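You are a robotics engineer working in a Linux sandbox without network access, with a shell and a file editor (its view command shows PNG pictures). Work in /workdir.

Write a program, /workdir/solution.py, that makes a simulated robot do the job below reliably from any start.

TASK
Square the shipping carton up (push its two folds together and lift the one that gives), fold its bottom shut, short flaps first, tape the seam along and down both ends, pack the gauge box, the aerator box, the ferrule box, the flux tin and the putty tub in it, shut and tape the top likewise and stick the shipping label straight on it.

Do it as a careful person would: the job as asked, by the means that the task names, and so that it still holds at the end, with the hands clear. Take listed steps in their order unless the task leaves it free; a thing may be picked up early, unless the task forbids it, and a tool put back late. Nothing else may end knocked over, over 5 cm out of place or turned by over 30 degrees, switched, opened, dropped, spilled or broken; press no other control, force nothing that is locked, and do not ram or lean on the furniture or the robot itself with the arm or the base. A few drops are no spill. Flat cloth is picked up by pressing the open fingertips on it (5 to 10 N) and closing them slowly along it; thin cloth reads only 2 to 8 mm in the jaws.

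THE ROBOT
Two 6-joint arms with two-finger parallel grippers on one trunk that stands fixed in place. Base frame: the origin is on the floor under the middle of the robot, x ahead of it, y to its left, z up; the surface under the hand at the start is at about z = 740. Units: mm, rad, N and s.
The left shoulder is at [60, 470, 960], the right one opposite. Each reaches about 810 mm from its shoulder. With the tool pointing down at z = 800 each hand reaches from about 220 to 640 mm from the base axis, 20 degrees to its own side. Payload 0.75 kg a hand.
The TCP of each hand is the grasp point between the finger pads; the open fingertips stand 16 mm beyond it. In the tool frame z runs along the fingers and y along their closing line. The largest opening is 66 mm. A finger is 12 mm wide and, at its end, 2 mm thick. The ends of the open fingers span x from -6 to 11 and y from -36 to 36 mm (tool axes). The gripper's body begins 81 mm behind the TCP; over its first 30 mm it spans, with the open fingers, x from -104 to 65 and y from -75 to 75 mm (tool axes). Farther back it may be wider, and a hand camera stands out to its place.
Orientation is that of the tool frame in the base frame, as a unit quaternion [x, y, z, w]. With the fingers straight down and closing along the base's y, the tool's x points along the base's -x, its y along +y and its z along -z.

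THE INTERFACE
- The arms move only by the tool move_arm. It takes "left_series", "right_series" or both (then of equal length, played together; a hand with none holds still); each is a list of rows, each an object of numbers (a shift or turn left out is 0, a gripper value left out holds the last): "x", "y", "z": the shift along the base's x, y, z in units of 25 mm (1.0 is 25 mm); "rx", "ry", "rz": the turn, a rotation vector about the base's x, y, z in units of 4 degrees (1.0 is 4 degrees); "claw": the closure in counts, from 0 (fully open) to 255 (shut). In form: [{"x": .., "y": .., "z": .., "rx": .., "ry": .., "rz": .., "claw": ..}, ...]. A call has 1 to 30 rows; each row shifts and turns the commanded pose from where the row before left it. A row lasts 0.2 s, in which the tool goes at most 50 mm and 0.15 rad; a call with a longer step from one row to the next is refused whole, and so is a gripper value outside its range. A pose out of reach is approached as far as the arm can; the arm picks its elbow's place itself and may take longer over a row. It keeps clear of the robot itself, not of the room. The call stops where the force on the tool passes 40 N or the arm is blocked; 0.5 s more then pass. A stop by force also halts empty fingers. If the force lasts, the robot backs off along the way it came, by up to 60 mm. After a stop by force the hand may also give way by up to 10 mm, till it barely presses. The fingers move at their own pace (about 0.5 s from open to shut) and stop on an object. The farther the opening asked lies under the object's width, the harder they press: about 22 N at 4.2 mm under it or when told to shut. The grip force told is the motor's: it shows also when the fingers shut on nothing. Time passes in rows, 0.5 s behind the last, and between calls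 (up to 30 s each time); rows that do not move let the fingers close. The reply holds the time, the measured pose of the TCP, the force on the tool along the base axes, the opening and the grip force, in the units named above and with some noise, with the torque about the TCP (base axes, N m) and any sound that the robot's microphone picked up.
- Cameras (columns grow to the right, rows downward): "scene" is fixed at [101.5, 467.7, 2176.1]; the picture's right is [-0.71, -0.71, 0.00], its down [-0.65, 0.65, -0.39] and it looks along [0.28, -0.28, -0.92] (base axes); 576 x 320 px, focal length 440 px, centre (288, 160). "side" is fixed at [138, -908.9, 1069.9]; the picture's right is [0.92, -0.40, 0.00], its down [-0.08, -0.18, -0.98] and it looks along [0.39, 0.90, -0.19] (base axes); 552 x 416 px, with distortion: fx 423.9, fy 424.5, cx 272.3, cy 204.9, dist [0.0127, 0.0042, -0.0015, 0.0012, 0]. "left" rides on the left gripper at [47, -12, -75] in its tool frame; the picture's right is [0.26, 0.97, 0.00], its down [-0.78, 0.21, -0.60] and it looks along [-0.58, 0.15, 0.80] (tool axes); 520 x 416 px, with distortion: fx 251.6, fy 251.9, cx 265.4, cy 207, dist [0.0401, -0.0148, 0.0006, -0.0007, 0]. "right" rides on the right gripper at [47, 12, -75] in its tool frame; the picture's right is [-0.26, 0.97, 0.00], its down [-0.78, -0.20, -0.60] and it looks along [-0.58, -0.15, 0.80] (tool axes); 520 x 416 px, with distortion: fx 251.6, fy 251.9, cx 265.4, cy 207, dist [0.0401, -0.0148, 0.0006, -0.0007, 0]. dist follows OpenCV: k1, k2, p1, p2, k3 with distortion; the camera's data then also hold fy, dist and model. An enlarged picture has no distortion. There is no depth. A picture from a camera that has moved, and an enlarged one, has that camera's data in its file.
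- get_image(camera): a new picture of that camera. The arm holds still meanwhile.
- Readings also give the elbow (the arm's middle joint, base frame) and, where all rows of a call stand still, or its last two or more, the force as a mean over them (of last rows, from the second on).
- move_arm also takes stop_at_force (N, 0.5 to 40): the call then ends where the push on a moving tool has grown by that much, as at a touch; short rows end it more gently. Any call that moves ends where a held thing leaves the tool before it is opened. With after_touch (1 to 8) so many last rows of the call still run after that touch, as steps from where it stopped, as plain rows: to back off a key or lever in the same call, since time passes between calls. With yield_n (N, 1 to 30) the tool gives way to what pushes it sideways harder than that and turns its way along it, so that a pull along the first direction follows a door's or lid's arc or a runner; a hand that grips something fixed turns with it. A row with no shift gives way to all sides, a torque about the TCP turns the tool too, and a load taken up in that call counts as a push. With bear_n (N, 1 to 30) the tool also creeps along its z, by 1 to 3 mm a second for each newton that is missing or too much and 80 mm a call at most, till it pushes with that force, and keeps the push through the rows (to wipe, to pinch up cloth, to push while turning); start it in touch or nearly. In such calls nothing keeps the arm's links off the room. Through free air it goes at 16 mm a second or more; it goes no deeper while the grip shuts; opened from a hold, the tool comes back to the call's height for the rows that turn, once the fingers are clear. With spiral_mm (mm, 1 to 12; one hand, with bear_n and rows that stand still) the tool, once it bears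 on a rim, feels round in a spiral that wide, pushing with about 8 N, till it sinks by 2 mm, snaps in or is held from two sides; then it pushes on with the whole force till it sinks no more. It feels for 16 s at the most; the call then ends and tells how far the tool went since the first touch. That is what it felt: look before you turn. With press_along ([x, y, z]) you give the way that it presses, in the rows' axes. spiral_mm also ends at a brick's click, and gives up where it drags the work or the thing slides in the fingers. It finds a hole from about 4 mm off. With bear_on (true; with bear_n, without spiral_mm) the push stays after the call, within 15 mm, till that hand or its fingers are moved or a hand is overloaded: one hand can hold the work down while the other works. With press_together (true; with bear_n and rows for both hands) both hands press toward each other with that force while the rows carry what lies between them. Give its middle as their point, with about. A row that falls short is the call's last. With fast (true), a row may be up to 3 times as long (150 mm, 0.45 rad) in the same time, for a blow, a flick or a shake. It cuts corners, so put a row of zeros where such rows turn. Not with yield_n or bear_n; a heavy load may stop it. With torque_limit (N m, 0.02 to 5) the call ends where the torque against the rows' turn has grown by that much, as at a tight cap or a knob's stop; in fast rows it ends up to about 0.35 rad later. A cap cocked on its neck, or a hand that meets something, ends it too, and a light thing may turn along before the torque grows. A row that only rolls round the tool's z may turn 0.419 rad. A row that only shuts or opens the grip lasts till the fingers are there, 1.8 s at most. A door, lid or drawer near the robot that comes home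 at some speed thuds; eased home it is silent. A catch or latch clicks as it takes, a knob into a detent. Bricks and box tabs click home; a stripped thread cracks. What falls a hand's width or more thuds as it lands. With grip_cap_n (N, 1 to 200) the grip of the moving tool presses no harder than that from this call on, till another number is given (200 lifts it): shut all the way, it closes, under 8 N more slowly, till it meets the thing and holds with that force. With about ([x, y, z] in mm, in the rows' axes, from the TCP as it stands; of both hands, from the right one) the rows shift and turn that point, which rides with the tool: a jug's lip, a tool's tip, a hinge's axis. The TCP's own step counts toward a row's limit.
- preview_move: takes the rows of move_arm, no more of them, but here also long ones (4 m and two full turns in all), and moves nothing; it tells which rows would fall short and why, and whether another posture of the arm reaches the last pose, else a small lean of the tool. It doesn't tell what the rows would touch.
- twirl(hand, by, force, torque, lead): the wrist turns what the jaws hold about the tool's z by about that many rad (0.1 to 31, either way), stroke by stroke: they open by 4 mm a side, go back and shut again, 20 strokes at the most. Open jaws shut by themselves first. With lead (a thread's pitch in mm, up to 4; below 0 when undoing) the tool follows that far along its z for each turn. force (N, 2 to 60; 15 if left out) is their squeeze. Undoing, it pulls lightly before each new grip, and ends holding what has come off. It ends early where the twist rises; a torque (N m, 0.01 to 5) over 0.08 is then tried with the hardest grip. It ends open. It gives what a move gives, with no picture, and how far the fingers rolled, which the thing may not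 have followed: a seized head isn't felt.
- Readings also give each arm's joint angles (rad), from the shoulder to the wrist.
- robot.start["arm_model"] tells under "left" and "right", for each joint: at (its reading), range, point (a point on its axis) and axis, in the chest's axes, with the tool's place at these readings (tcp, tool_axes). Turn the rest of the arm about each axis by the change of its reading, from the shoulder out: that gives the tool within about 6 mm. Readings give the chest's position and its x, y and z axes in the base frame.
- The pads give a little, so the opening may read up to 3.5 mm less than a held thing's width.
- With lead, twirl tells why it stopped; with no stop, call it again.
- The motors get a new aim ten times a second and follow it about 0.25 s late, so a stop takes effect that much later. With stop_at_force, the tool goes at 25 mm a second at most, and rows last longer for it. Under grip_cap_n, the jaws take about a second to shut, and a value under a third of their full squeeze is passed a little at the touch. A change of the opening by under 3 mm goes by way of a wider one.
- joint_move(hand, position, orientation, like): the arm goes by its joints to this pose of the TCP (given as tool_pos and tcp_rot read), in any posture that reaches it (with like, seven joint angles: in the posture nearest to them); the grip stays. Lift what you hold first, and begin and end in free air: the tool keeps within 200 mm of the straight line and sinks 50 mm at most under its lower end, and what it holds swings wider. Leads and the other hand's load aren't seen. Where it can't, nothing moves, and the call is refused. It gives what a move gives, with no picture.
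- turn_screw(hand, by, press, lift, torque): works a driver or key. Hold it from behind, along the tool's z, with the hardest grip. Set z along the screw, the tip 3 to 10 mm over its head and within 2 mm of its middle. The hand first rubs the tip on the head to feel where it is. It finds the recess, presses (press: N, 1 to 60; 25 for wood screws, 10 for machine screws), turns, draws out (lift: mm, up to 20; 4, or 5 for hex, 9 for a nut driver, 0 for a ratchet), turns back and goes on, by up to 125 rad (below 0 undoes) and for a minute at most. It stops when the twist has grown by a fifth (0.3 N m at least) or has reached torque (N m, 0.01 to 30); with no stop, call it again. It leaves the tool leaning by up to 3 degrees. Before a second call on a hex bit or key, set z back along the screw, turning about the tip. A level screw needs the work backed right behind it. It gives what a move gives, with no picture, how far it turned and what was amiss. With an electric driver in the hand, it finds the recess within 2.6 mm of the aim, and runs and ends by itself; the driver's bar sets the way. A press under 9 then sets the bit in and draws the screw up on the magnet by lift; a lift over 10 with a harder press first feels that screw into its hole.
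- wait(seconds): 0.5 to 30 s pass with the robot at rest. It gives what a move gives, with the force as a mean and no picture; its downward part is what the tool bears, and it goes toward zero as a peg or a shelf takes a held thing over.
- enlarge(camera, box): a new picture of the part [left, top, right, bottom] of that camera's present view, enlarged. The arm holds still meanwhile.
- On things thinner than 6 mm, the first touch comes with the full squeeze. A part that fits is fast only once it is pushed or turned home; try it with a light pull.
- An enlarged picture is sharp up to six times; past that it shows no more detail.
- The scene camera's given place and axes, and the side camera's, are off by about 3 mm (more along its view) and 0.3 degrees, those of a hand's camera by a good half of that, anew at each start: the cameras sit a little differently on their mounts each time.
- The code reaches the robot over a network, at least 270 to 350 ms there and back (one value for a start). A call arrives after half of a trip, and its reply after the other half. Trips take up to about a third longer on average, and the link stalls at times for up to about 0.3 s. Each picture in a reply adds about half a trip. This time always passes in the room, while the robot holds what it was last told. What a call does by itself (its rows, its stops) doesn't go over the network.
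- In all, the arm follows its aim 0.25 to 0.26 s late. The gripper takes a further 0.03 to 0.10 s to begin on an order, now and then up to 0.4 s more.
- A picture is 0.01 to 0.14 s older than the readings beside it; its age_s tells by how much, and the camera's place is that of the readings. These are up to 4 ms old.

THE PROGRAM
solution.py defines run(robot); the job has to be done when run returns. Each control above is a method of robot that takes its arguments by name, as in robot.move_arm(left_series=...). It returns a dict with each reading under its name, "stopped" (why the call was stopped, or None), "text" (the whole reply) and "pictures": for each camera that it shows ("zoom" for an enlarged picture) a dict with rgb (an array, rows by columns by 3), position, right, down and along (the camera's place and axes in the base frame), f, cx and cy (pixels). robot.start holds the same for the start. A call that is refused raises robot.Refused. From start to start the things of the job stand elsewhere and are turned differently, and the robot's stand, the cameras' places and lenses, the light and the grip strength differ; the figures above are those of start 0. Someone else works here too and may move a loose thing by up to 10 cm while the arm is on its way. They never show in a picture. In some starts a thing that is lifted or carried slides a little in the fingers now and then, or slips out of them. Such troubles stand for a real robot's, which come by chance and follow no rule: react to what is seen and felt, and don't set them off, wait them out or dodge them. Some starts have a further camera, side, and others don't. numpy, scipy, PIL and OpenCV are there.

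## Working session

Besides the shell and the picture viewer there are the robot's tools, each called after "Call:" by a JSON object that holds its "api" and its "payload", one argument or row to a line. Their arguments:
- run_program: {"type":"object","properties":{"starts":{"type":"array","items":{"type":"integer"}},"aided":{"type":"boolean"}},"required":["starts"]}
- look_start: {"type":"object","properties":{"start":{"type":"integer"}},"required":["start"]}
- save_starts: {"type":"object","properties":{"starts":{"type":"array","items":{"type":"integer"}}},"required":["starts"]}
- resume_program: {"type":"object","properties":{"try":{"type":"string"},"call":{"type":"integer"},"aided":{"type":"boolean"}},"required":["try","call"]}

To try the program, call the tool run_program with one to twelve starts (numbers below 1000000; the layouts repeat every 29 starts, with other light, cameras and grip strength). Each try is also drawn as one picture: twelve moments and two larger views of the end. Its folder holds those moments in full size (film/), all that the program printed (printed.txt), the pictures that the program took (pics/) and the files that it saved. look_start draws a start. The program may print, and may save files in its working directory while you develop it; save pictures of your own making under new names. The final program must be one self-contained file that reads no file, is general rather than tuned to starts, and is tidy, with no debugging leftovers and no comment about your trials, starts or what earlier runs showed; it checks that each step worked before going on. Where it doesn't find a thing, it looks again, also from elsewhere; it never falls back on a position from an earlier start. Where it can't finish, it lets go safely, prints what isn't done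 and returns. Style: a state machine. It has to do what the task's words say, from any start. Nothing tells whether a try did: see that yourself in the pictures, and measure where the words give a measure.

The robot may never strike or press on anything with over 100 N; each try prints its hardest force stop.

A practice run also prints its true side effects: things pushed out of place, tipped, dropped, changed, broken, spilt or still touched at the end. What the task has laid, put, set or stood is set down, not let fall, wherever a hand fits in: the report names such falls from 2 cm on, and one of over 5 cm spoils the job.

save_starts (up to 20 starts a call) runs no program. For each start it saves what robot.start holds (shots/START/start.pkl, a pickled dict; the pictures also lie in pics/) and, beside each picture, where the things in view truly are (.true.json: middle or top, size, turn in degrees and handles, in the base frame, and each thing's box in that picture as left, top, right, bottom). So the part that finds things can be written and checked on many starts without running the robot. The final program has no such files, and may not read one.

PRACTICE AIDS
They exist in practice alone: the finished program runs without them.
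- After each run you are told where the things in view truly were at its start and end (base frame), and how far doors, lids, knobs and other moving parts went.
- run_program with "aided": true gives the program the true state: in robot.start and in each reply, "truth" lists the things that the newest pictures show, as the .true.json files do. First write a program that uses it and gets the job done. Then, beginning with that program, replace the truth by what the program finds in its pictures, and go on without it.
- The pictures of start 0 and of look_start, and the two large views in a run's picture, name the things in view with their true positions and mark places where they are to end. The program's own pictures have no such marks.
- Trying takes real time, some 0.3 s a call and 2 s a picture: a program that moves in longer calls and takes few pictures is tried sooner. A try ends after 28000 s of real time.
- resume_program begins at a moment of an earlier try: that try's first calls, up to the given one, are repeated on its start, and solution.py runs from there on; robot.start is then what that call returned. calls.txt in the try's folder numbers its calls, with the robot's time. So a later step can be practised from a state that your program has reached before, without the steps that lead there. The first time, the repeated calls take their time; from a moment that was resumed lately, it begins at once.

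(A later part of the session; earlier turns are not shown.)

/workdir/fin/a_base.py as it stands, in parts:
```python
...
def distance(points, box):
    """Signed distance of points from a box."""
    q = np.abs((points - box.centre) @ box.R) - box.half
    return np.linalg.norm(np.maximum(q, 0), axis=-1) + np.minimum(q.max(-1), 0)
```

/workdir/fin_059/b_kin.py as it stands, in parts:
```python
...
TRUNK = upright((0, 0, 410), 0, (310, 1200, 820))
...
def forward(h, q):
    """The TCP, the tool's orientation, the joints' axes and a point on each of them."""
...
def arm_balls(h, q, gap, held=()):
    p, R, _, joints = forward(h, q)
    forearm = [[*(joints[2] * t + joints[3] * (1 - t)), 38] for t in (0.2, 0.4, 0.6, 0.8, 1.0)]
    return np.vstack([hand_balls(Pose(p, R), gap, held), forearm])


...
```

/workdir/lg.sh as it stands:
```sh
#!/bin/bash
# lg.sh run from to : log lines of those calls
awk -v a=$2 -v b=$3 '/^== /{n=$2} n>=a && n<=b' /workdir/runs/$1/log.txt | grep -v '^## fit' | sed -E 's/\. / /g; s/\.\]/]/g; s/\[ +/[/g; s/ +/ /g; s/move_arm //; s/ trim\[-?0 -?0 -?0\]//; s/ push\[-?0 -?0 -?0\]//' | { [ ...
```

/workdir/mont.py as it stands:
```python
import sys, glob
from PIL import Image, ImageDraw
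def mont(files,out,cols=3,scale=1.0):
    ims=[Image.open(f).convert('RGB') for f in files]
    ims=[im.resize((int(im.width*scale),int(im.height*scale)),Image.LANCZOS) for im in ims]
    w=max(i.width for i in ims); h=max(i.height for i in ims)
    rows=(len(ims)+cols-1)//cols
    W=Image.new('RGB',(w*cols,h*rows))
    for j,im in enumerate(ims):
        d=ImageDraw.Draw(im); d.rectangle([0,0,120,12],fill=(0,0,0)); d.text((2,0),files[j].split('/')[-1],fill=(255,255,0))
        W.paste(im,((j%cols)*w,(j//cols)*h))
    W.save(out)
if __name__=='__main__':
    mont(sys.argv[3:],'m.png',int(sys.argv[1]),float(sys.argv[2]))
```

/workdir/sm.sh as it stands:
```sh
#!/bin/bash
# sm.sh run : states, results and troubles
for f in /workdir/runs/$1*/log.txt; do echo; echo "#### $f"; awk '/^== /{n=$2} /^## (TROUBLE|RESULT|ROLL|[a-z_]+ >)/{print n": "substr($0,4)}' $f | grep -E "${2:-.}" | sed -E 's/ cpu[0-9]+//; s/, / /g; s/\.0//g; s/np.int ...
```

```bash
cd /workdir; Q=1 ./lg.sh 060_start1 192 257 | grep -E "body|limit|TROUBLE|^(19[3-9]|20[0-6]|24[3-9]|25[0-7]) " | cut -c1-420; grep -h "would meet" -r runs/05*/log.txt runs/060*/log.txt | cut -c1-250 | sort | uniq -c
```

```text
193 wait t413.7 |## MARK stand@193
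194 enlarge scene |## spot carton True [476.5 -153.1 -91.4 94.1] true [477.0, -153.0, 742.0] -91.0
195 13 lr t418.8 | l p[346 -129 1002] miss[3 1 4] r1 F[6 -11 -2] w0.0 q[1.03 0.48 1.45 -1.85 -0.37 -0.49] | r p[482 -274 979] miss[1 0 -2] r0 F[-4 -0 -1] w65.7 q[0.08 0.25 1.67 0.9 1.23 -0.23]
196 joint_move t420.6 | l p[474 -66 1039] miss[-124 -62 -33] r40 F[4 -6 -2] w0.0 q[1.03 0.48 1.46 -1.85 0.33 -0.5 ]
197 11 l t423.8 | l p[326 -14 880] miss[2 2 -0] r1 F[0 -2 3] w0.0 q[1.39 0.56 1.74 -1.45 0.88 -0.96]
198 3 l t425.5 | l p[326 -13 876] miss[1 1 3] r0 F[1 3 2] w55.5 q[1.39 0.56 1.74 -1.45 0.89 -0.96]
199 30 r t432.8 | r p[227 -297 1043] miss[-2 1 -1] r0 F[2 5 2] w65.7 q[1.11 -0.47 2.07 -0.28 1.5 -1.23]
200 24 r t438.6 | r p[325 -270 882] miss[-1 1 -1] r0 F[-1 2 4] w65.7 q[1.14 -0.02 2.7 -1.75 0.84 -0.67]
201 3 r t440.0 | r p[325 -271 881] miss[-1 1 1] r0 F[-0 2 1] w55.7 q[1.13 -0.02 2.7 -1.75 0.83 -0.67]
202 enlarge scene |## spot carton True [476.5 -152.9 -91.4 94.1] true [477.0, -153.0, 742.0] -91.0
203 2 lr t441.8 | l p[347 -14 867] miss[-1 0 0] r0 F[-2 8 3] w55.5 q[1.34 0.6 1.71 -1.48 0.85 -0.95] | r p[341 -267 868] miss[-1 -0 -0] r0 F[-3 -3 2] w55.7 q[1.06 0.07 2.68 -1.88 0.83 -0.58]
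204 6 lr t442.9 | l p[354 -16 863] miss[30 -9 -18] r0 F[-3 8 3] w55.5 q[1.33 0.62 1.69 -1.49 0.84 -0.95] | r p[343 -267 867] miss[35 4 -22] r0 F[-4 -3 3] w55.7 q[1.06 0.08 2.67 -1.89 0.83 -0.58] | !! right hand out of reach, approached as far as the arm can: row 1 (row 1: the arm would meet the robot's body; short by 7.0 mm and 0.0 rad)
205 5 lr t443.9 | l p[364 -19 857] miss[20 -6 -11] r0 F[-2 7 3] w55.5 q[1.31 0.64 1.67 -1.51 0.82 -0.95] | r p[343 -266 867] miss[35 4 -22] r0 F[-3 -3 2] w55.7 q[1.06 0.08 2.67 -1.89 0.83 -0.58] | !! right hand out of reach, approached as far as the arm can: row 1 (row 1: the arm would meet the robot's body; short by 19.0 mm and 0.017 rad)
206 4 lr t444.9 | l p[372 -21 850] miss[12 -3 -4] r0 F[-3 7 3] w55.5 q[1.29 0.67 1.64 -1.52 0.82 -0.94] | r p[343 -266 867] miss[35 4 -22] r0 F[-4 -2 3] w55.7 q[1.06 0.08 2.67 -1.89 0.83 -0.58] | !! right hand out of reach, approached as far as the arm can: row 1 (row 1: the arm would meet the robot's body; short by 26.0 mm and 0.017 rad) |## TROUBLE stand a move was cut short: right hand out of reach, approached as 
207 10 lr t446.4 | l p[357 -17 852] miss[-33 23 93] r1 F[2 -9 -5] w55.5 q[1.33 0.65 1.67 -1.49 0.84 -0.94] | r p[315 -270 884] miss[-26 -13 81] r1 F[3 3 -5] w55.7 q[1.18 -0.04 2.71 -1.7 0.85 -0.68] | !! left hand out of reach, approached as far as the arm can: row 3 (row 3: the arm would meet the robot's body; short by 12.0 mm and 0.0 rad)
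216 6 lr t459.0 | l p[354 -15 862] miss[30 -9 -17] r1 trim[0 1 -6] F[-3 8 3] w55.5 q[1.33 0.62 1.7 -1.5 0.84 -0.92] | r p[342 -267 866] miss[36 5 -21] r1 trim[2 -0 -0] F[-4 -2 3] w55.7 q[1.06 0.08 2.67 -1.89 0.83 -0.58] | !! right hand out of reach, approached as far as the arm can: row 1 (row 1: the arm would meet the robot's body; short by 7.0 mm and 0.0 rad)
217 5 lr t460.1 | l p[364 -22 862] miss[20 -2 -17] r1 trim[0 1 -6] F[-4 6 2] w55.5 q[1.31 0.64 1.66 -1.5 0.83 -0.96] | r p[343 -267 866] miss[36 5 -21] r1 trim[2 -0 -0] F[-4 -4 4] w55.7 q[1.06 0.08 2.67 -1.89 0.83 -0.58] | !! right hand out of reach, approached as far as the arm can: row 1 (row 1: the arm would meet the robot's body; short by 17.0 mm and 0.017 rad)
218 4 lr t461.1 | l p[371 -21 856] miss[13 -4 -10] r0 trim[0 1 -6] F[-3 8 3] w55.5 q[1.29 0.66 1.65 -1.51 0.81 -0.96] | r p[343 -267 866] miss[36 5 -21] r1 trim[2 -0 -0] F[-3 -4 3] w55.7 q[1.06 0.08 2.67 -1.89 0.83 -0.58] | !! right hand out of reach, approached as far as the arm can: row 1 (row 1: the arm would meet the robot's body; short by 25.0 mm and 0.017 rad) |## TROUBLE stand a move was cut short: right hand 
225 2 lr t472.2 | l p[344 -17 867] miss[2 3 -0] r1 F[-5 10 8] w55.5 q[1.35 0.6 1.71 -1.49 0.85 -0.95] | r p[337 -267 867] miss[3 -1 1] r0 F[-3 -4 3] w55.7 q[1.09 0.07 2.68 -1.85 0.84 -0.58] | !! right hand out of reach, approached as far as the arm can: row 2 (row 2: the arm would meet the robot's body; short by 4.0 mm and 0.0 rad)
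229 6 lr t476.8 | l p[354 -18 860] miss[30 -7 -15] r1 trim[-7 -4 5] F[-2 8 3] w55.5 q[1.33 0.63 1.67 -1.46 0.85 -0.98] | r p[345 -267 866] miss[33 5 -21] r0 trim[-2 1 1] F[-4 -3 4] w55.7 q[1.05 0.08 2.67 -1.9 0.82 -0.56] | !! right hand out of reach, approached as far as the arm can: row 1 (row 1: the arm would meet the robot's body; short by 5.0 mm and 0.0 rad)
230 5 lr t478.0 | l p[359 -19 850] miss[25 -6 -5] r1 trim[-7 -4 5] F[1 -8 -5] w55.5 q[1.32 0.66 1.66 -1.49 0.84 -0.95] | r p[347 -262 864] miss[31 -1 -19] r1 trim[-2 1 1] F[-0 -2 4] w55.7 q[1.04 0.1 2.66 -1.93 0.82 -0.56] | !! stopped in row 3 (right hand): the force on the tool passed its limit at 51 N (the readings are from after the stop) (hand on the robot's body); the commanded pose is now the measured one |## T
238 2 lr t489.8 | l p[346 -16 874] miss[0 2 -6] r2 trim[1 4 -22] F[1 -1 3] w55.5 q[1.35 0.59 1.73 -1.52 0.85 -0.9 ] | r p[342 -265 869] miss[-2 -2 -1] r1 trim[-2 -1 -2] F[0 0 2] w55.7 q[1.07 0.07 2.67 -1.89 0.83 -0.56] | !! left hand out of reach, approached as far as the arm can: row 1 (row 1: the arm would meet the robot's body; short by 6.0 mm and 0.0 rad) | !! right hand out of reach, approached as far as the arm
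240 6 lr t491.9 | l p[354 -16 862] miss[30 -9 -16] r1 trim[1 4 -22] F[-2 9 3] w55.5 q[1.33 0.62 1.69 -1.48 0.84 -0.95] | r p[342 -267 868] miss[37 5 -23] r0 trim[-2 -1 -2] F[-3 -1 3] w55.7 q[1.06 0.07 2.68 -1.88 0.83 -0.58] | !! right hand out of reach, approached as far as the arm can: row 1 (row 1: the arm would meet the robot's body; short by 11.0 mm and 0.017 rad)
241 5 lr t492.9 | l p[363 -24 864] miss[21 -0 -19] r1 trim[1 4 -22] F[-3 7 2] w55.5 q[1.32 0.64 1.65 -1.5 0.84 -0.96] | r p[342 -267 868] miss[36 5 -23] r0 trim[-2 -1 -2] F[-2 0 2] w55.7 q[1.06 0.07 2.68 -1.89 0.83 -0.57] | !! right hand out of reach, approached as far as the arm can: row 1 (row 1: the arm would meet the robot's body; short by 20.0 mm and 0.017 rad)
242 4 lr t494.0 | l p[371 -22 857] miss[13 -3 -11] r0 trim[1 4 -22] F[-2 3 4] w55.5 q[1.3 0.66 1.65 -1.51 0.82 -0.96] | r p[342 -267 868] miss[36 5 -23] r0 trim[-2 -1 -2] F[-2 -1 3] w55.7 q[1.06 0.07 2.68 -1.89 0.83 -0.57] | !! right hand out of reach, approached as far as the arm can: row 1 (row 1: the arm would meet the robot's body; short by 28.0 mm and 0.017 rad) |## TROUBLE stand a move was cut short: right hand
243 10 lr t496.8 | l p[326 9 943] miss[-4 -3 9] r1 F[2 -8 -3] w55.5 q[1.38 0.38 1.78 -1.34 0.91 -1.13] | r p[287 -285 965] miss[1 0 1] r0 F[1 -3 -5] w55.7 q[1.31 -0.45 2.68 -1.25 0.96 -1.25]
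244 wait t498.2 |## MARK stand@244
245 enlarge scene |## spot carton True [476.3 -152.9 -91.4 94.1] true [477.0, -153.0, 742.0] -91.0
246 3 l t500.9 | l p[330 -12 875] miss[-3 -0 5] r0 F[-1 9 3] w55.5 q[1.38 0.57 1.73 -1.45 0.88 -0.96]
247 7 r t503.3 | r p[324 -272 879] miss[1 3 3] r1 F[-1 2 3] w55.7 q[1.14 -0.01 2.7 -1.74 0.84 -0.68]
248 enlarge scene |## spot carton True [476.5 -152.9 -91.4 94.1] true [477.0, -153.0, 742.0] -91.0
249 2 lr t505.2 | l p[346 -14 865] miss[1 0 2] r0 F[-4 9 6] w55.5 q[1.35 0.6 1.71 -1.48 0.84 -0.95] | r p[338 -270 866] miss[2 2 2] r1 F[-4 -4 3] w55.7 q[1.07 0.07 2.68 -1.86 0.82 -0.59]
250 2 lr t506.5 | l p[348 -14 864] miss[-2 -0 3] r0 trim[1 0 2] F[-2 5 -1] w55.5 q[1.34 0.61 1.71 -1.48 0.84 -0.95] | r p[341 -267 867] miss[-1 -0 1] r1 trim[2 2 2] F[-2 -1 -2] w55.7 q[1.06 0.07 2.67 -1.86 0.82 -0.6 ]
251 2 l t507.7 | l p[348 -12 864] miss[-2 -2 4] r1 trim[-2 -0 5] F[2 -3 -5] w55.5 q[1.34 0.6 1.71 -1.47 0.85 -0.96]
252 6 lr t509.8 | l p[385 -23 845] miss[-1 -1 0] r1 trim[-2 -0 5] F[-4 8 3] w55.5 q[1.27 0.69 1.61 -1.51 0.79 -0.97] | r p[376 -262 846] miss[2 -1 -1] r1 trim[2 2 2] F[-4 -4 3] w55.7 q[0.93 0.21 2.59 -2.06 0.8 -0.49]
253 6 lr t511.8 | l p[390 -14 842] miss[-6 -5 2] r1 trim[-2 -0 5] F[2 -9 -4] w2.2 q[1.25 0.69 1.63 -1.53 0.79 -0.95] | r p[378 -272 846] miss[1 3 -1] r1 trim[2 2 2] F[2 3 -1] w2.7 q[0.91 0.2 2.61 -2.08 0.8 -0.47]
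254 24 lr t517.5 | l p[398 110 981] miss[-1 -2 1] r1 trim[-2 -0 5] F[-13 8 -4] w2.5 q[0.59 0.67 0.91 0.56 1.81 -2.61] | r p[392 -159 987] miss[5 -1 -3] r0 trim[2 2 2] F[-11 -6 -4] w2.2 q[0.55 0.58 1 0.5 1.89 -2.62]
255 5 lr t519.3 | l p[398 109 976] miss[-1 -1 -10] r1 trim[-2 -0 5] F[9 -4 16] w2.6 q[0.59 0.66 0.95 0.58 1.77 -2.64] | r p[396 -162 978] miss[1 2 -10] r1 trim[2 2 2] F[8 3 14] w2.2 q[0.53 0.59 1.02 0.5 1.87 -2.64]
256 3 lr t521.8 | l p[398 108 976] miss[-1 -0 -11] r1 trim[-2 -0 5] F[3 -2 1] w45.5 q[0.59 0.66 0.95 0.58 1.77 -2.64] | r p[398 -162 970] miss[-1 2 -2] r1 trim[2 2 2] F[0 -1 3] w44.8 q[0.53 0.6 1.03 0.49 1.86 -2.64]
257 4 lr t523.5 | l p[424 126 1011] miss[1 -2 -0] r1 trim[-2 -0 5] F[-15 9 -5] w45.5 q[0.54 0.76 0.64 0.59 1.99 -2.56] | r p[422 -169 1017] miss[3 0 -2] r0 trim[2 2 2] F[-14 -7 -5] w44.8 q[0.5 0.71 0.69 0.53 2.09 -2.58] |## stand > place cpu1 02:01 [380, -30, -90, 88, -5, -5, 0, 0] lb=-7 lw=90 rb=-1 [[291.0, -24.0, 876.0], -91.0, 90]
      1    !! left hand out of reach, approached as far as the arm can: row 1 (row 1: the arm would meet the robot's body; short by 6.0 mm and 0.0 rad)
      1    !! left hand out of reach, approached as far as the arm can: row 3 (row 3: the arm would meet the robot's body; short by 12.0 mm and 0.0 rad)
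      1    !! right hand out of reach, approached as far as the arm can: row 1 (row 1: the arm would meet the robot's body; short by 11.0 mm and 0.017 rad)
      1    !! right hand out of reach, approached as far as the arm can: row 1 (row 1: the arm would meet the robot's body; short by 17.0 mm and 0.017 rad)
      1    !! right hand out of reach, approached as far as the arm can: row 1 (row 1: the arm would meet the robot's body; short by 19.0 mm and 0.017 rad)
      1    !! right hand out of reach, approached as far as the arm can: row 1 (row 1: the arm would meet the robot's body; short by 20.0 mm and 0.017 rad)
      1    !! right hand out of reach, approached as far as the arm can: row 1 (row 1: the arm would meet the robot's body; short by 25.0 mm and 0.017 rad)
      1    !! right hand out of reach, approached as far as the arm can: row 1 (row 1: the arm would meet the robot's body; short by 26.0 mm and 0.017 rad)
      1    !! right hand out of reach, approached as far as the arm can: row 1 (row 1: the arm would meet the robot's body; short by 28.0 mm and 0.017 rad)
      1    !! right hand out of reach, approached as far as the arm can: row 1 (row 1: the arm would meet the robot's body; short by 3.0 mm and 0.0 rad)
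      1    !! right hand out of reach, approached as far as the arm can: row 1 (row 1: the arm would meet the robot's body; short by 5.0 mm and 0.0 rad)
      2    !! right hand out of reach, approached as far as the arm can: row 1 (row 1: the arm would meet the robot's body; short by 7.0 mm and 0.0 rad)
      1    !! right hand out of reach, approached as far as the arm can: row 2 (row 2: the arm would meet the robot's body; short by 4.0 mm and 0.0 rad)
```

```bash
cd /workdir; cat pic.py; cat vl.py; ls runs/060_start1/film | head -20
```

```text
"""pic.py cols scale run:from-to[:camera] ... : the enlarged pictures of those calls of my log"""
import sys,re,glob,os
def pics(run):
    calls=[(int(m[1]),m[2]) for m in re.finditer(r'^== (\d+) enlarge (\w+)',open(f'/workdir/runs/{run}/log.txt').read(),re.M)]
    files=sorted(glob.glob(f'/workdir/runs/{run}/pics/*zoom.png'),key=lambda f:int(os.path.basename(f).split('_')[0]))
    return [(n,c,f) for (n,c),f in zip(calls,files[len(files)-len(calls):])]
if __name__=='__main__':
    out=[]
    for a in sys.argv[3:]:
        run,span,*cam=a.split(':'); lo,hi=(list(map(int,span.split('-')))*2)[:2]
        for n,c,f in pics(run):
            if lo<=n<=hi and (not cam or c[0] in cam[0]):
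                g=f'/tmp/{run[-7:].replace("start","s")}_{n}{c[0]}.png'; os.system(f'cp {f} {g}'); out.append(g)
    print(*[os.path.basename(f) for f in out]); os.system(f'cd /workdir; python3 mont.py {sys.argv[1]} {sys.argv[2]} '+' '.join(out))
import os; os.environ['OMP_NUM_THREADS']='1'; os.environ['OPENBLAS_NUM_THREADS']='1'
import glob as _g
exec(''.join(open(f).read() for f in sorted(_g.glob('/workdir/fin/[a-y]_*.py'))))
import json,glob,pickle,time,sys
from PIL import Image
np.set_printoptions(suppress=True, precision=1, linewidth=220)
def data(path):
    j=json.load(open(path.replace('.png','.json'))); j['rgb']=np.array(Image.open(path).convert('RGB'))
    if 'dist' in j and any(j['dist']): j['rgb']=cv2.undistort(j['rgb'],np.array([[j['f'],0,j['cx']-.5],[0,j['f'],j['cy']-.5],[0,0,1]]),np.array(j['dist']))
    return j
def truth(s):
    T={}
    for f in glob.glob(f'shots/{s}/pics/000_*.true.json'): T.update({t['name']:t for t in json.load(open(f))['things']})
    return T
def draw(im,pic,parts,k=1,col=(0,255,255)):
    m=fill([(pic.pixel(p)+.5)*k-.5 for p in parts],pic.size*k).astype(np.uint8); im[(m-cv2.erode(m,np.ones((3,3))))>0]=col
def tile(ims,cols,out='m.png'):
    h=max(i.shape[0] for i in ims); w=max(i.shape[1] for i in ims); rows=(len(ims)+cols-1)//cols
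    W=np.zeros((rows*h,cols*w,3),np.uint8)
    for k,i in enumerate(ims):
        if i.ndim==2: i=np.dstack([(i*255).astype(np.uint8)]*3)
        W[(k//cols)*h:(k//cols)*h+i.shape[0],(k%cols)*w:(k%cols)*w+i.shape[1]]=i
    Image.fromarray(W).save(out)
00_0s.png
01_34s.png
02_62s.png
03_105s.png
04_139s.png
05_205s.png
06_253s.png
07_364s.png
08_457s.png
09_632s.png
10_740s.png
11_862s.png
```

```bash
cd /workdir; cat > t60.py <<'E'
from vl import *
np.set_printoptions(precision=0)
for h,q in ((RIGHT,[1.06,.08,2.67,-1.89,.83,-.58]),(RIGHT,[1.14,-.02,2.7,-1.75,.84,-.67]),(RIGHT,[.93,.21,2.59,-2.06,.8,-.49]),(LEFT,[1.33,.65,1.67,-1.49,.84,-.94]),(LEFT,[1.35,.59,1.73,-1.52,.85,-.9]),(LEFT,[1.34,.6,1.71,-1.48,.85,-.95])):
    b=arm_balls(h,np.array(q),56); d=distance(b[:,:3],TRUNK)-b[:,3]; i=d.argsort()[:3]
    print(h,forward(h,np.array(q))[0],'wrist',forward(h,np.array(q))[3][3],[(k,b[k].round().tolist(),round(d[k])) for k in i])
E
python3 t60.py; Q=1 ./lg.sh 060_start0 179 196 | cut -c1-300 | grep -E "^18[6-9]|^19[0-3]"; python3 mont.py 2 1 runs/060_start1/film/08_457s.png start0/pics/000_side.png
```

```text
right [ 325. -283.  870.] wrist [ 157. -297.  977.] [(np.int64(20), [190.0, -306.0, 855.0, 27.0], 23), (np.int64(19), [206.0, -300.0, 881.0, 27.0], 53), (np.int64(6), [237.0, -235.0, 897.0, 17.0], 96)]
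right [ 306. -285.  885.] wrist [ 138. -300.  992.] [(np.int64(20), [171.0, -307.0, 871.0, 27.0], 26), (np.int64(19), [187.0, -302.0, 897.0, 27.0], 56), (np.int64(6), [219.0, -237.0, 913.0, 17.0], 96)]
right [ 360. -280.  850.] wrist [ 193. -292.  958.] [(np.int64(20), [225.0, -301.0, 836.0, 27.0], 45), (np.int64(19), [241.0, -296.0, 862.0, 27.0], 69), (np.int64(18), [192.0, -292.0, 958.0, 42.0], 101)]
left [332. -18. 859.] wrist [167.  34. 958.] [(np.int64(20), [201.0, 18.0, 838.0, 27.0], 23), (np.int64(19), [217.0, 15.0, 864.0, 27.0], 49), (np.int64(16), [229.0, 15.0, 921.0, 35.0], 90)]
left [322. -12. 876.] wrist [156.  44. 972.] [(np.int64(20), [192.0, 24.0, 852.0, 27.0], 22), (np.int64(19), [206.0, 22.0, 879.0, 27.0], 51), (np.int64(16), [218.0, 23.0, 936.0, 35.0], 97)]
left [326. -11. 873.] wrist [161.  41. 972.] [(np.int64(20), [196.0, 25.0, 851.0, 27.0], 24), (np.int64(19), [211.0, 22.0, 878.0, 27.0], 53), (np.int64(16), [223.0, 22.0, 935.0, 35.0], 98)]
186 27 r t425.8 | r p[308 -82 876] miss[0 0 1] r0 F[0 1 4] w65.9 q[1.48 0.53 1.97 -1.49 1.2 2.37]
187 3 r t427.4 | r p[307 -82 875] miss[0 0 2] r0 F[0 1 3] w55.8 q[1.48 0.54 1.97 -1.5 1.2 2.38]
188 enlarge scene |## spot carton True [479.4 20 -98.8 92.1] true [473.0, 21.0, 742.0] -99.0
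189 2 lr t429.3 | l p[365 170 859] miss[-0 1 1] r0 F[-3 2 6] w55.5 q[1.12 0.44 2.5 -2.28 1.18 -0.08] | r p[326 -80 863] miss[0 -1 1] r0 F[-2 -6 3] w55.8 q[1.43 0.58 1.95 -1.55 1.17 2.4 ]
190 2 l t430.5 | l p[365 170 859] miss[-0 1 2] r0 trim[-0 1 1] F[1 -4 -6] w55.5 q[1.12 0.44 2.5 -2.28 1.18 -0.08]
191 6 lr t432.6 | l p[406 156 851] miss[-0 -1 -2] r0 trim[-0 1 1] F[-3 4 4] w55.5 q[1 0.5 2.38 -2.38 1.12 -0.1 ] | r p[370 -79 848] miss[-2 -0 0] r0 F[-3 -6 4] w55.8 q[1.32 0.64 1.89 -1.64 1.11 2.41]
192 6 lr t434.6 | l p[408 166 848] miss[-1 -4 1] r0 trim[-0 1 1] F[1 -4 0] w2.7 q[0.99 0.5 2.4 -2.39 1.13 -0.09] | r p[371 -89 845] miss[-3 4 3] r0 F[1 7 -1] w2.9 q[1.31 0.63 1.93 -1.65 1.1 2.43]
193 24 lr t440.3 | l p[399 108 984] miss[2 0 -2] r0 trim[-0 1 1] F[-9 4 -5] w2.7 q[0.62 0.44 1.22 0.49 1.5 -2.56] | r p[399 -158 985] miss[1 -2 -1] r1 F[-9 -4 -4] w2.9 q[0.61 0.49 1.13 0.31 1.71 0.53]
```

View /workdir/m.png

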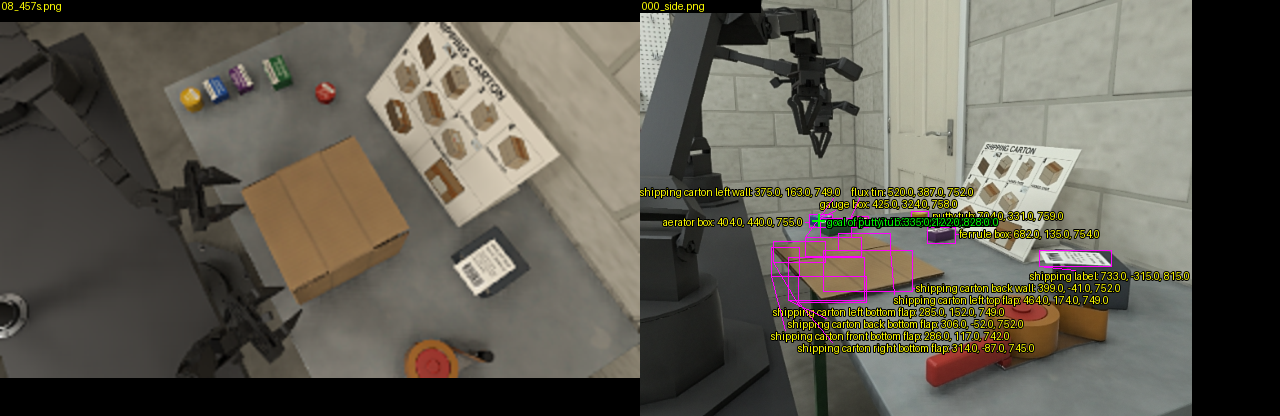

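```bash
cd /workdir; ./sm.sh 060_start2 . 150 | head -12; ./lg.sh 060_start2 72 200 | grep -E "spot|TROUBLE" | sed -E 's/^([0-9]+).*## spot/\1/' | cut -c1-120 | head -40; ./lg.sh 060_start4 80 91 | cut -c1-230;  ./sm.sh 060_start5 TROUBLE
```

```text
#### /workdir/runs/060_start2/log.txt
14: survey > calibrate 01:49 [428 -109 -66 2] lw=2 [[432 -112 742] -66 0]
73: calibrate > clear 01:52 [427 -109 -66 3] lw=2 [[432 -112 742] -66 0]
122: TROUBLE clear there is no room to set the ferrule box down lw=2 [[432 -112 742] -66 0]
124: TROUBLE clear there is no room to set the ferrule box down lw=2 [[432 -112 742] -66 0]
126: TROUBLE clear there is no room to set the ferrule box down lw=2 [[432 -112 742] -66 0]
128: TROUBLE clear there is no room to set the ferrule box down lw=2 [[432 -112 742] -66 0]
130: TROUBLE clear there is no room to set the ferrule box down lw=2 [[432 -112 742] -66 0]
132: TROUBLE clear there is no room to set the ferrule box down lw=2 [[432 -112 742] -66 0]
134: TROUBLE clear there is no room to set the ferrule box down lw=2 [[432 -112 742] -66 0]
136: TROUBLE clear there is no room to set the ferrule box down lw=2 [[432 -112 742] -66 0]
73 carton True [427.3 -108.6 -65.7 2.7] true [432.0, -112.0, 742.0] -66.0 |## calibrate > clear cpu7 01:52 [427, -109, -
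75 carton True [427.3 -108.6 -65.7 2.8] true [432.0, -112.0, 742.0] -66.0
76 gauge box True [382.7 148.3 127.8] true [388.0, 145.0, 758.0] 128.0
77 aerator box True [383.9 326.6 160.2] true [390.0, 324.0, 755.0] 160.0
78 ferrule box True [611.5 137.3 17 ] true [617.0, 134.0, 754.0] -163.0
79 flux tin True [491.7 317 0 ] true [497.0, 313.0, 752.0] -87.0
80 putty tub True [523.2 189.1 -0 ] true [528.0, 186.0, 759.0] -20.0
81 gauge box True [382.7 148.3 127.8] true [388.0, 145.0, 758.0] 128.0
84 gauge box True [382.3 147.9 127.7] true [388.0, 145.0, 758.0] 128.0
99 putty tub True [523.2 189.1 -0 ] true [528.0, 186.0, 759.0] -20.0
102 putty tub True [522.3 189.1 0 ] true [528.0, 186.0, 759.0] -20.0
113 ferrule box True [611.5 137.3 17 ] true [617.0, 134.0, 754.0] -163.0
116 ferrule box True [612.2 138.2 18 ] true [617.0, 134.0, 754.0] -163.0
122 5 l t246.5 | l p[613 142 810] miss[3 -2 13] r1 trim[-0 1 -1] F[0 -0 -6] w39.4 |## TROUBLE clear there is no room to 
124 carton True [427.2 -108.6 -65.7 2.9] true [432.0, -112.0, 742.0] -66.0 |## TROUBLE clear there is no room to set the
126 carton True [427.2 -108.6 -65.7 3 ] true [432.0, -112.0, 742.0] -66.0 |## TROUBLE clear there is no room to set the 
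128 carton True [427.2 -108.5 -65.7 3 ] true [432.0, -112.0, 742.0] -66.0 |## TROUBLE clear there is no room to set the 
130 carton True [427.1 -108.5 -65.7 3.1] true [432.0, -112.0, 742.0] -66.0 |## TROUBLE clear there is no room to set the
132 carton True [427.1 -108.5 -65.7 3.2] true [432.0, -112.0, 742.0] -66.0 |## TROUBLE clear there is no room to set the
134 carton True [427.1 -108.5 -65.7 3.2] true [432.0, -112.0, 742.0] -66.0 |## TROUBLE clear there is no room to set the
136 carton True [427.1 -108.5 -65.8 3.2] true [432.0, -112.0, 742.0] -66.0 |## TROUBLE clear there is no room to set the
138 carton True [427.1 -108.5 -65.8 3.3] true [432.0, -112.0, 742.0] -66.0 |## TROUBLE clear there is no room to set the
140 carton True [427 -108.4 -65.8 3.3] true [432.0, -112.0, 742.0] -66.0 |## TROUBLE clear there is no room to set the f

80 enlarge scene |## spot gauge box True [407.5 257.2 54.5] true [410.0, 257.0, 758.0] -125.0
81 14 l t179.6 | l p[400 257 859] miss[-1 1 2] r0 F[-6 3 1] w66.0
82 2 l t181.0 | l p[399 257 858] miss[-0 1 2] r0 trim[-1 1 2] F[-1 1 -2] w66.0
83 enlarge left |## spot gauge box True [406.5 257 55 ] true [410.0, 257.0, 758.0] -125.0
84 4 l t183.6 | l p[404 256 798] miss[2 -0 2] r1 trim[-1 1 2] F[1 -0 3] w66.0
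85 2 l t184.9 | l p[404 257 797] miss[1 -1 3] r1 trim[1 1 4] F[-6 3 0] w66.0
86 2 l t186.2 | l p[408 254 803] miss[-2 1 -3] r1 trim[2 -1 6] F[-4 4 0] w66.0
87 6 l t188.3 | l p[408 254 764] miss[-2 1 -4] r1 trim[2 -1 6] F[-0 0 3] w66.0
88 2 l t189.6 | l p[405 256 760] miss[-0 -1 0] r1 trim[-0 0 3] F[1 -0 2] w66.0
89 3 l t191.5 | l p[405 256 759] miss[-0 -1 1] r1 trim[-0 0 3] F[-1 0 1] w0.1
90 3 l t193.4 | l p[403 257 758] miss[2 -2 2] r1 trim[-0 0 3] F[-2 1 1] w66.0
91 3 l t194.9 | l p[406 256 849] miss[-1 -0 1] r1 trim[-0 0 3] F[1 0 -4] w66.0 |## TROUBLE clear the fingers missed the gauge box lw=2 [[445.0, -24.0, 742.0], -98.0, 0]

#### /workdir/runs/060_start5/log.txt
445: TROUBLE pack the fingers missed the gauge box bb=90 bt=-60 fb=90 ft=-56 lb=90 lw=89 rb=90 [[398 -32 792] 180 90]
```

```bash
cd /workdir; ./lg.sh 060_start4 89 102 | cut -c1-200; ./lg.sh 060_start5 432 458 | cut -c1-200; python3 pic.py 4 0.6 060_start4:83-96 060_start5:436-450
```

```text
89 3 l t191.5 | l p[405 256 759] miss[-0 -1 1] r1 trim[-0 0 3] F[-1 0 1] w0.1
90 3 l t193.4 | l p[403 257 758] miss[2 -2 2] r1 trim[-0 0 3] F[-2 1 1] w66.0
91 3 l t194.9 | l p[406 256 849] miss[-1 -0 1] r1 trim[-0 0 3] F[1 0 -4] w66.0 |## TROUBLE clear the fingers missed the gauge box lw=2 [[445.0, -24.0, 742.0], -98.0, 0]
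92 wait t196.3 |## MARK clear@92
93 enlarge scene |## spot carton True [442 -22.5 -98.2 2.7] true [445.0, -24.0, 742.0] -98.0
94 enlarge scene |## spot gauge box False [406.5 257 55 ] true [340.0, 195.0, 758.0] -126.0
95 14 lr t201.4 | l p[209 403 985] miss[-2 -1 -0] r1 F[3 -2 2] w66.0 | r p[215 -403 983] miss[-0 -0 2] r1 F[3 -0 2] w66.1
96 enlarge scene |## spot gauge box True [337.6 195.6 54.1] true [340.0, 195.0, 758.0] -126.0
97 enlarge scene |## spot aerator box True [536.9 210.9 96.2] true [541.0, 210.0, 755.0] 96.0
98 enlarge scene |## spot ferrule box True [614.6 213.5 74.4] true [617.0, 213.0, 754.0] -108.0
99 enlarge scene |## spot flux tin True [383 355.4 -0 ] true [386.0, 354.0, 752.0] 176.0
100 enlarge scene |## spot putty tub True [559.4 389.3 0 ] true [562.0, 388.0, 759.0] 41.0
101 enlarge scene |## spot gauge box True [337.4 195.6 54 ] true [340.0, 195.0, 758.0] -126.0
102 13 l t209.5 | l p[330 196 857] miss[-1 -0 3] r0 F[-5 5 2] w66.0

432 wait t1046.4 |## MARK pack@432
433 enlarge scene |## spot gauge box True [602.9 375.2 89.8] true [607.0, 377.0, 758.0] 90.0
434 enlarge scene |## spot gauge box True [602.9 375.1 89.9] true [607.0, 377.0, 758.0] 90.0
435 30 l t1054.8 | l p[561 358 910] miss[-0 -0 -9] r1 F[-13 3 -2] w0.0
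436 4 l t1056.5 | l p[596 368 869] miss[-2 -0 -10] r1 F[-12 2 0] w0.0
437 3 l t1058.8 | l p[596 368 869] miss[-2 -1 -10] r1 F[-10 2 -2] w66.1
438 2 l t1060.0 | l p[593 368 856] miss[1 -1 3] r1 trim[-2 -1 -10] F[0 -0 2] w66.1
439 enlarge left |## spot gauge box True [600.9 373.9 90.1] true [607.0, 377.0, 758.0] 90.0
440 3 l t1062.2 | l p[600 371 800] miss[1 1 0] r1 trim[-2 -1 -10] F[4 -1 3] w66.1
441 2 l t1063.5 | l p[600 372 799] miss[1 -0 1] r1 trim[-1 1 -10] F[-7 2 2] w66.1
442 6 l t1065.6 | l p[601 373 760] miss[-0 -1 -0] r1 trim[-1 1 -10] F[3 0 2] w66.1
443 3 l t1067.4 | l p[600 373 759] miss[1 -1 1] r1 trim[-1 1 -10] F[-4 1 3] w0.3
444 3 l t1070.1 | l p[600 374 758] miss[1 -2 2] r1 trim[-1 1 -10] F[-3 0 -1] w65.9
445 3 l t1071.5 | l p[600 374 845] miss[1 -2 5] r1 trim[-1 1 -10] F[-1 -0 -4] w65.9 |## TROUBLE pack the fingers missed the gauge box bb=90 bt=-60 fb=90 ft=-56 lb=90 lw=89 rb=90 [[398.0, -32.0, 792.0]
446 wait t1072.9 |## MARK pack@446
447 enlarge scene |## spot gauge box False [600.9 373.9 90.1] true [630.0, 294.0, 758.0] 90.0
448 21 lr t1078.7 | l p[207 395 994] miss[-1 -0 -11] r1 F[4 -1 3] w65.9 | r p[216 -402 1007] miss[-3 -3 -11] r2 F[-2 -2 -3] w0.1
449 enlarge scene |## spot gauge box True [626 291.7 90 ] true [630.0, 294.0, 758.0] 90.0
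450 enlarge scene |## spot gauge box True [625.9 291.7 90.1] true [630.0, 294.0, 758.0] 90.0
451 enlarge scene |## spot gauge box True [625.9 291.7 90.1] true [630.0, 294.0, 758.0] 90.0
452 24 l t1086.6 | l p[616 292 869] miss[1 1 -11] r1 F[-18 4 -1] w65.9
453 2 l t1087.9 | l p[618 292 857] miss[-1 0 1] r1 trim[1 1 -11] F[5 -2 3] w65.9
454 enlarge left |## spot gauge box True [624.4 289.9 90.4] true [630.0, 294.0, 758.0] 90.0
455 3 l t1090.0 | l p[626 292 801] miss[-2 -2 -0] r1 trim[1 1 -11] F[-18 2 2] w65.9
456 2 l t1091.3 | l p[624 291 794] miss[0 -1 6] r1 trim[-1 -1 -11] F[14 -3 -2] w65.9
457 2 l t1092.5 | l p[623 288 801] miss[1 2 -1] r2 trim[-1 -2 -4] F[-2 1 -5] w65.9
458 6 l t1094.6 | l p[625 282 768] miss[-1 4 -7] r1 trim[-1 -2 -4] F[3 -1 2] w65.9
_s4_83l.png _s4_93s.png _s4_94s.png _s4_96s.png _s5_439l.png _s5_447s.png _s5_449s.png _s5_450s.png
```

View /workdir/m.png

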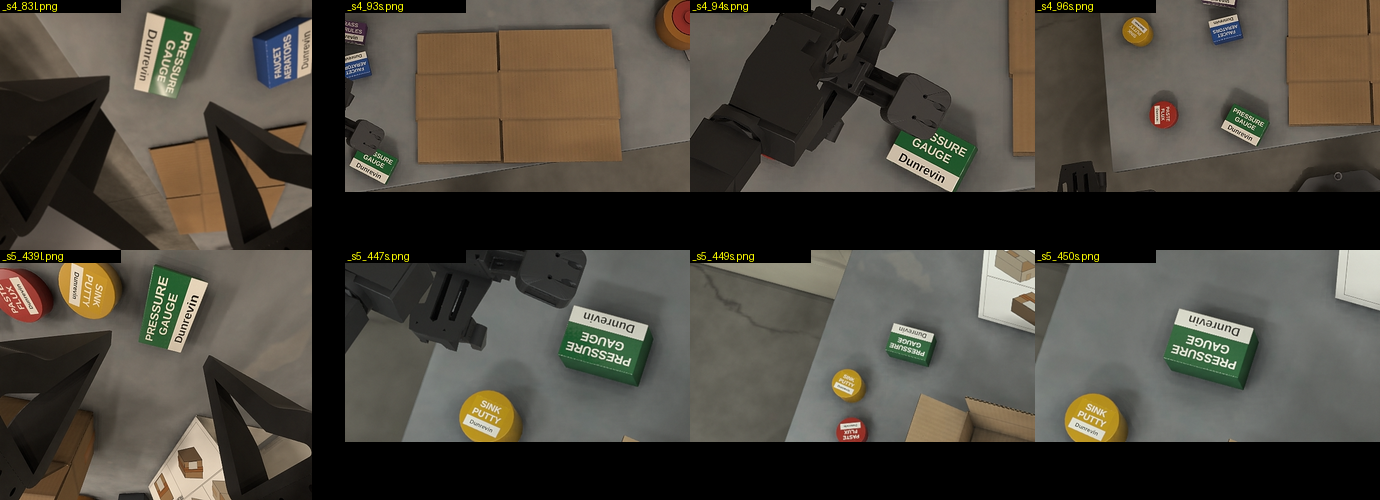

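```bash
cd /workdir; ./sm.sh 060_start0 'ROLL|RESULT|tape|stow|inspect' 250; ./sm.sh 060_start5 'ROLL|RESULT|tape|stow|inspect' 250; ./sm.sh 059_start6 'ROLL|RESULT' 250
```

```text
#### /workdir/runs/060_start0/log.txt
276: RESULT held_gun (([132 32 142.]) ([ 0 -6 0.])) 
276: take_gun > tape 02:04 [410 -108 -29 90 80 85 54 54] bb=54 fb=54 lb=97 lw=90 rb=91 [[354 -167 876] -28 90]
279: RESULT held_gun (([134 33 141.]) ([-0 -6 0.])) 
288: RESULT held_gun (([134 32 142.]) ([-0 -6 -0.])) 
300: ROLL -120 -1 -43 r; -117 1 -30 ; -117 2 -10 ; -117 -3 0 ; -116 -9 -1 r; -100 -9 -1 ; -21 12 10 r; -17 4 12 r
311: ROLL 25 0 10 rr; 65 0 7 rr; 106 -2 5 rr; 131 -1 3 r; 137 1 1 r; 107 0 4 ; 101 3 0 r; 97 4 -6 
313: ROLL 143 10 -11 r; 193 -6 -16 SNAP
316: tape > stow_gun 02:07 [401 -92 -29 90 80 85 53 53] bb=91 fb=90 lb=97 lw=90 rb=96 [[342 -166 876] -31 90]
318: RESULT held_gun (([174 41 116.]) ([-1 6 2.])) 
325: stow_gun > inspect 02:07 [401 -92 -29 90 80 85 53 53] bb=91 fb=90 lb=97 lw=90 rb=96 [[342 -166 876] -31 90]
339: RESULT inspect ((1) [(0) (54)]) 
339: inspect > take_gun 02:08 [392 -93 -31 90 90 89 89 90] bb=91 bt=1 fb=90 ft=1 lb=97 lw=90 rb=96 [[342 -166 876] -31 90]
352: RESULT held_gun (([138 33 141.]) ([-0 -5 0.])) 
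352: take_gun > tape 02:08 [392 -93 -31 90 90 89 89 90] bb=91 bt=1 fb=90 ft=1 lb=97 lw=90 rb=96 [[342 -166 876] -31 90]
355: RESULT held_gun (([138 33 141.]) ([-0 -5 0.])) 
364: RESULT held_gun (([138 33 142.]) ([-0 -5 0.])) 
376: ROLL -121 2 -41 ; -119 0 -31 ; -118 1 -11 ; -118 -4 2 ; -117 -7 2 ; -65 6 12 rr; -47 3 12 r; -25 -1 12 r
388: ROLL 19 -2 10 rr; 67 1 8 rrr; 107 -2 6 rr; 131 0 5 r; 140 -3 -7 ; 120 0 -5 r; 119 0 -19 r; 119 1 -32 
390: ROLL 155 6 -40 ; 185 1 1 
393: tape > stow_gun 02:12 [392 -93 -31 90 90 89 89 90] bb=91 bt=-1 fb=90 ft=1 lb=97 lw=90 rb=95 [[342 -166 876] -31 90]
395: RESULT held_gun (([106 35 172.]) ([ -0 -20 0.])) 
402: stow_gun > inspect 02:12 [392 -93 -31 90 90 89 89 90] bb=91 bt=-1 fb=90 ft=1 lb=97 lw=90 rb=95 [[342 -166 876] -31 90]
416: RESULT inspect ((1) [(54) (54)]) 
416: inspect > turn 02:13 [393 -92 -31 90 90 89 90 90] bb=91 fb=90 ft=1 lb=97 lw=90 rb=95 [[342 -166 876] -31 90]
641: RESULT held_gun (([128 31 143.]) ([ 0 -7 0.])) 
641: take_gun > tape 02:27 [408 -96 -28 90 80 85 54 54] bb=90 bt=48 fb=90 ft=46 lb=90 lt=95 lw=90 rb=90 rt=87 [[352 -168 792] 152 90]
644: RESULT held_gun (([130 32 140.]) ([-0 -6 -0.])) 
653: RESULT held_gun (([126 30 145.]) ([ 1 -8 -0.])) 
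665: ROLL -120 2 -42 r; -120 0 -30 r; -119 1 -11 ; -117 -1 4 ; -113 -5 7 r; -67 3 14 r; -46 0 14 r; -24 0 13 r
675: ROLL 23 -2 12 r; 66 2 11 r; 105 -2 9 rr; 130 -1 8 r; 142 -2 -4 ; 121 2 0 r; 121 0 -16 ; 121 0 -29 rSNAPr
677: ROLL 159 4 -39 ; 186 0 1 
680: tape > stow_gun 02:31 [399 -92 -28 90 80 85 46 48] bb=90 bt=90 fb=90 ft=90 lb=90 lt=95 lw=90 rb=90 rt=90 [[352 -168 792] 152 90]
682: RESULT held_gun (([117 40 153.]) ([ -2 -13 1.])) 
690: stow_gun > inspect 02:31 [399 -92 -28 90 80 85 46 48] bb=90 bt=90 fb=90 ft=90 lb=90 lt=95 lw=90 rb=90 rt=90 [[352 -168 792] 152 90]
704: RESULT inspect ((1) [(80) (80)]) 
704: inspect > take_label 02:31 [399 -92 -28 90 90 89 78 90] bb=90 bt=90 fb=90 ft=90 lb=90 lt=95 lw=90 rb=90 rt=90 [[352 -168 792] 152 90]
749: RESULT askew None {'name': 'shipping label' 'centre': [372 -126 845] 'size': [76 114 0] 'yaw': -118 'tilt': 0 'foot_top_z': [844 845]}

#### /workdir/runs/060_start5/log.txt
331: RESULT held_gun (([131 34 145.]) ([-0 -7 0.])) 
331: take_gun > tape 02:06 [411 -98 -28 89 80 85 54 54] bb=53 bt=2 fb=53 lb=92 lw=89 rb=92 [[362 -155 876] -24 90]
334: RESULT held_gun (([131 34 145.]) ([-0 -7 0.])) 
344: RESULT held_gun (([122 32 158.]) ([ 0 -11 -0.])) 
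357: ROLL -126 -1 -45 r; -124 0 -31 r; -124 2 -10 r; -117 2 4 ; -114 -6 6 r; -66 2 9 r; -46 1 9 r; -24 -1 8 r
368: ROLL 22 -1 8 rr; 64 0 7 rrr; 103 -2 6 r; 141 -4 -9 r; 135 1 -8 ; 116 2 -7 r; 116 1 -21 ; 116 0 -34 r
370: ROLL 150 4 -42 ; 183 0 1 
373: tape > stow_gun 02:09 [395 -80 -24 89 80 83 51 53] bb=90 bt=2 fb=90 ft=1 lb=92 lw=89 rb=92 [[361 -154 876] -24 90]
375: RESULT held_gun (([131 49 146.]) ([-4 -7 3.])) 
382: stow_gun > inspect 02:10 [395 -80 -24 89 80 83 51 53] bb=90 bt=2 fb=90 ft=1 lb=92 lw=89 rb=92 [[361 -154 876] -24 90]
396: RESULT inspect ((1) [(58) (56)]) 
396: inspect > turn 02:11 [394 -78 -24 89 90 88 89 88] bb=90 bt=2 fb=90 lb=92 lw=89 rb=93 [[361 -154 876] -24 90]
644: RESULT held_gun (([132 33 144.]) ([ 0 -7 0.])) 
644: take_gun > tape 02:26 [404 -95 -28 91 80 85 54 54] bb=90 bt=47 fb=90 ft=50 lb=90 lt=96 lw=89 rb=90 rt=88 [[361 -166 792] 152 90]
647: RESULT held_gun (([132 33 144.]) ([ 0 -7 0.])) 
656: RESULT held_gun (([122 31 158.]) ([ 0 -11 -0.])) 
666: ROLL -125 1 -44 r; -123 2 -30 r; -122 0 -11 r; -113 0 4 r; -99 0 8 ; -64 -1 8 rr; -45 -2 8 r; -23 -1 7 r
677: ROLL 22 -2 6 rr; 63 0 6 rr; 105 0 5 rr; 135 -7 -7 ; 135 2 -6 ; 117 3 -6 r; 117 2 -19 r; 117 -1 -33 r
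679: ROLL 150 4 -41 ; 184 1 3 
682: tape > stow_gun 02:30 [398 -92 -28 91 80 84 49 46] bb=90 bt=90 fb=90 ft=90 lb=90 lt=96 lw=89 rb=90 rt=90 [[362 -165 792] 152 90]
684: RESULT held_gun (([130 48 146.]) ([-4 -8 3.])) 
692: stow_gun > inspect 02:30 [398 -92 -28 91 80 84 49 46] bb=90 bt=90 fb=90 ft=90 lb=90 lt=96 lw=89 rb=90 rt=90 [[362 -165 792] 152 90]
706: RESULT inspect ((1) [(80) (80)]) 
706: inspect > take_label 02:31 [397 -91 -28 91 90 89 66 64] bb=90 bt=90 fb=90 ft=90 lb=90 lt=96 lw=89 rb=90 rt=90 [[362 -165 792] 152 90]
751: RESULT askew None {'name': 'shipping label' 'centre': [379 -121 845] 'size': [76 114 0] 'yaw': -118 'tilt': 0 'foot_top_z': [845 845]}

#### /workdir/runs/059_start6/log.txt
```

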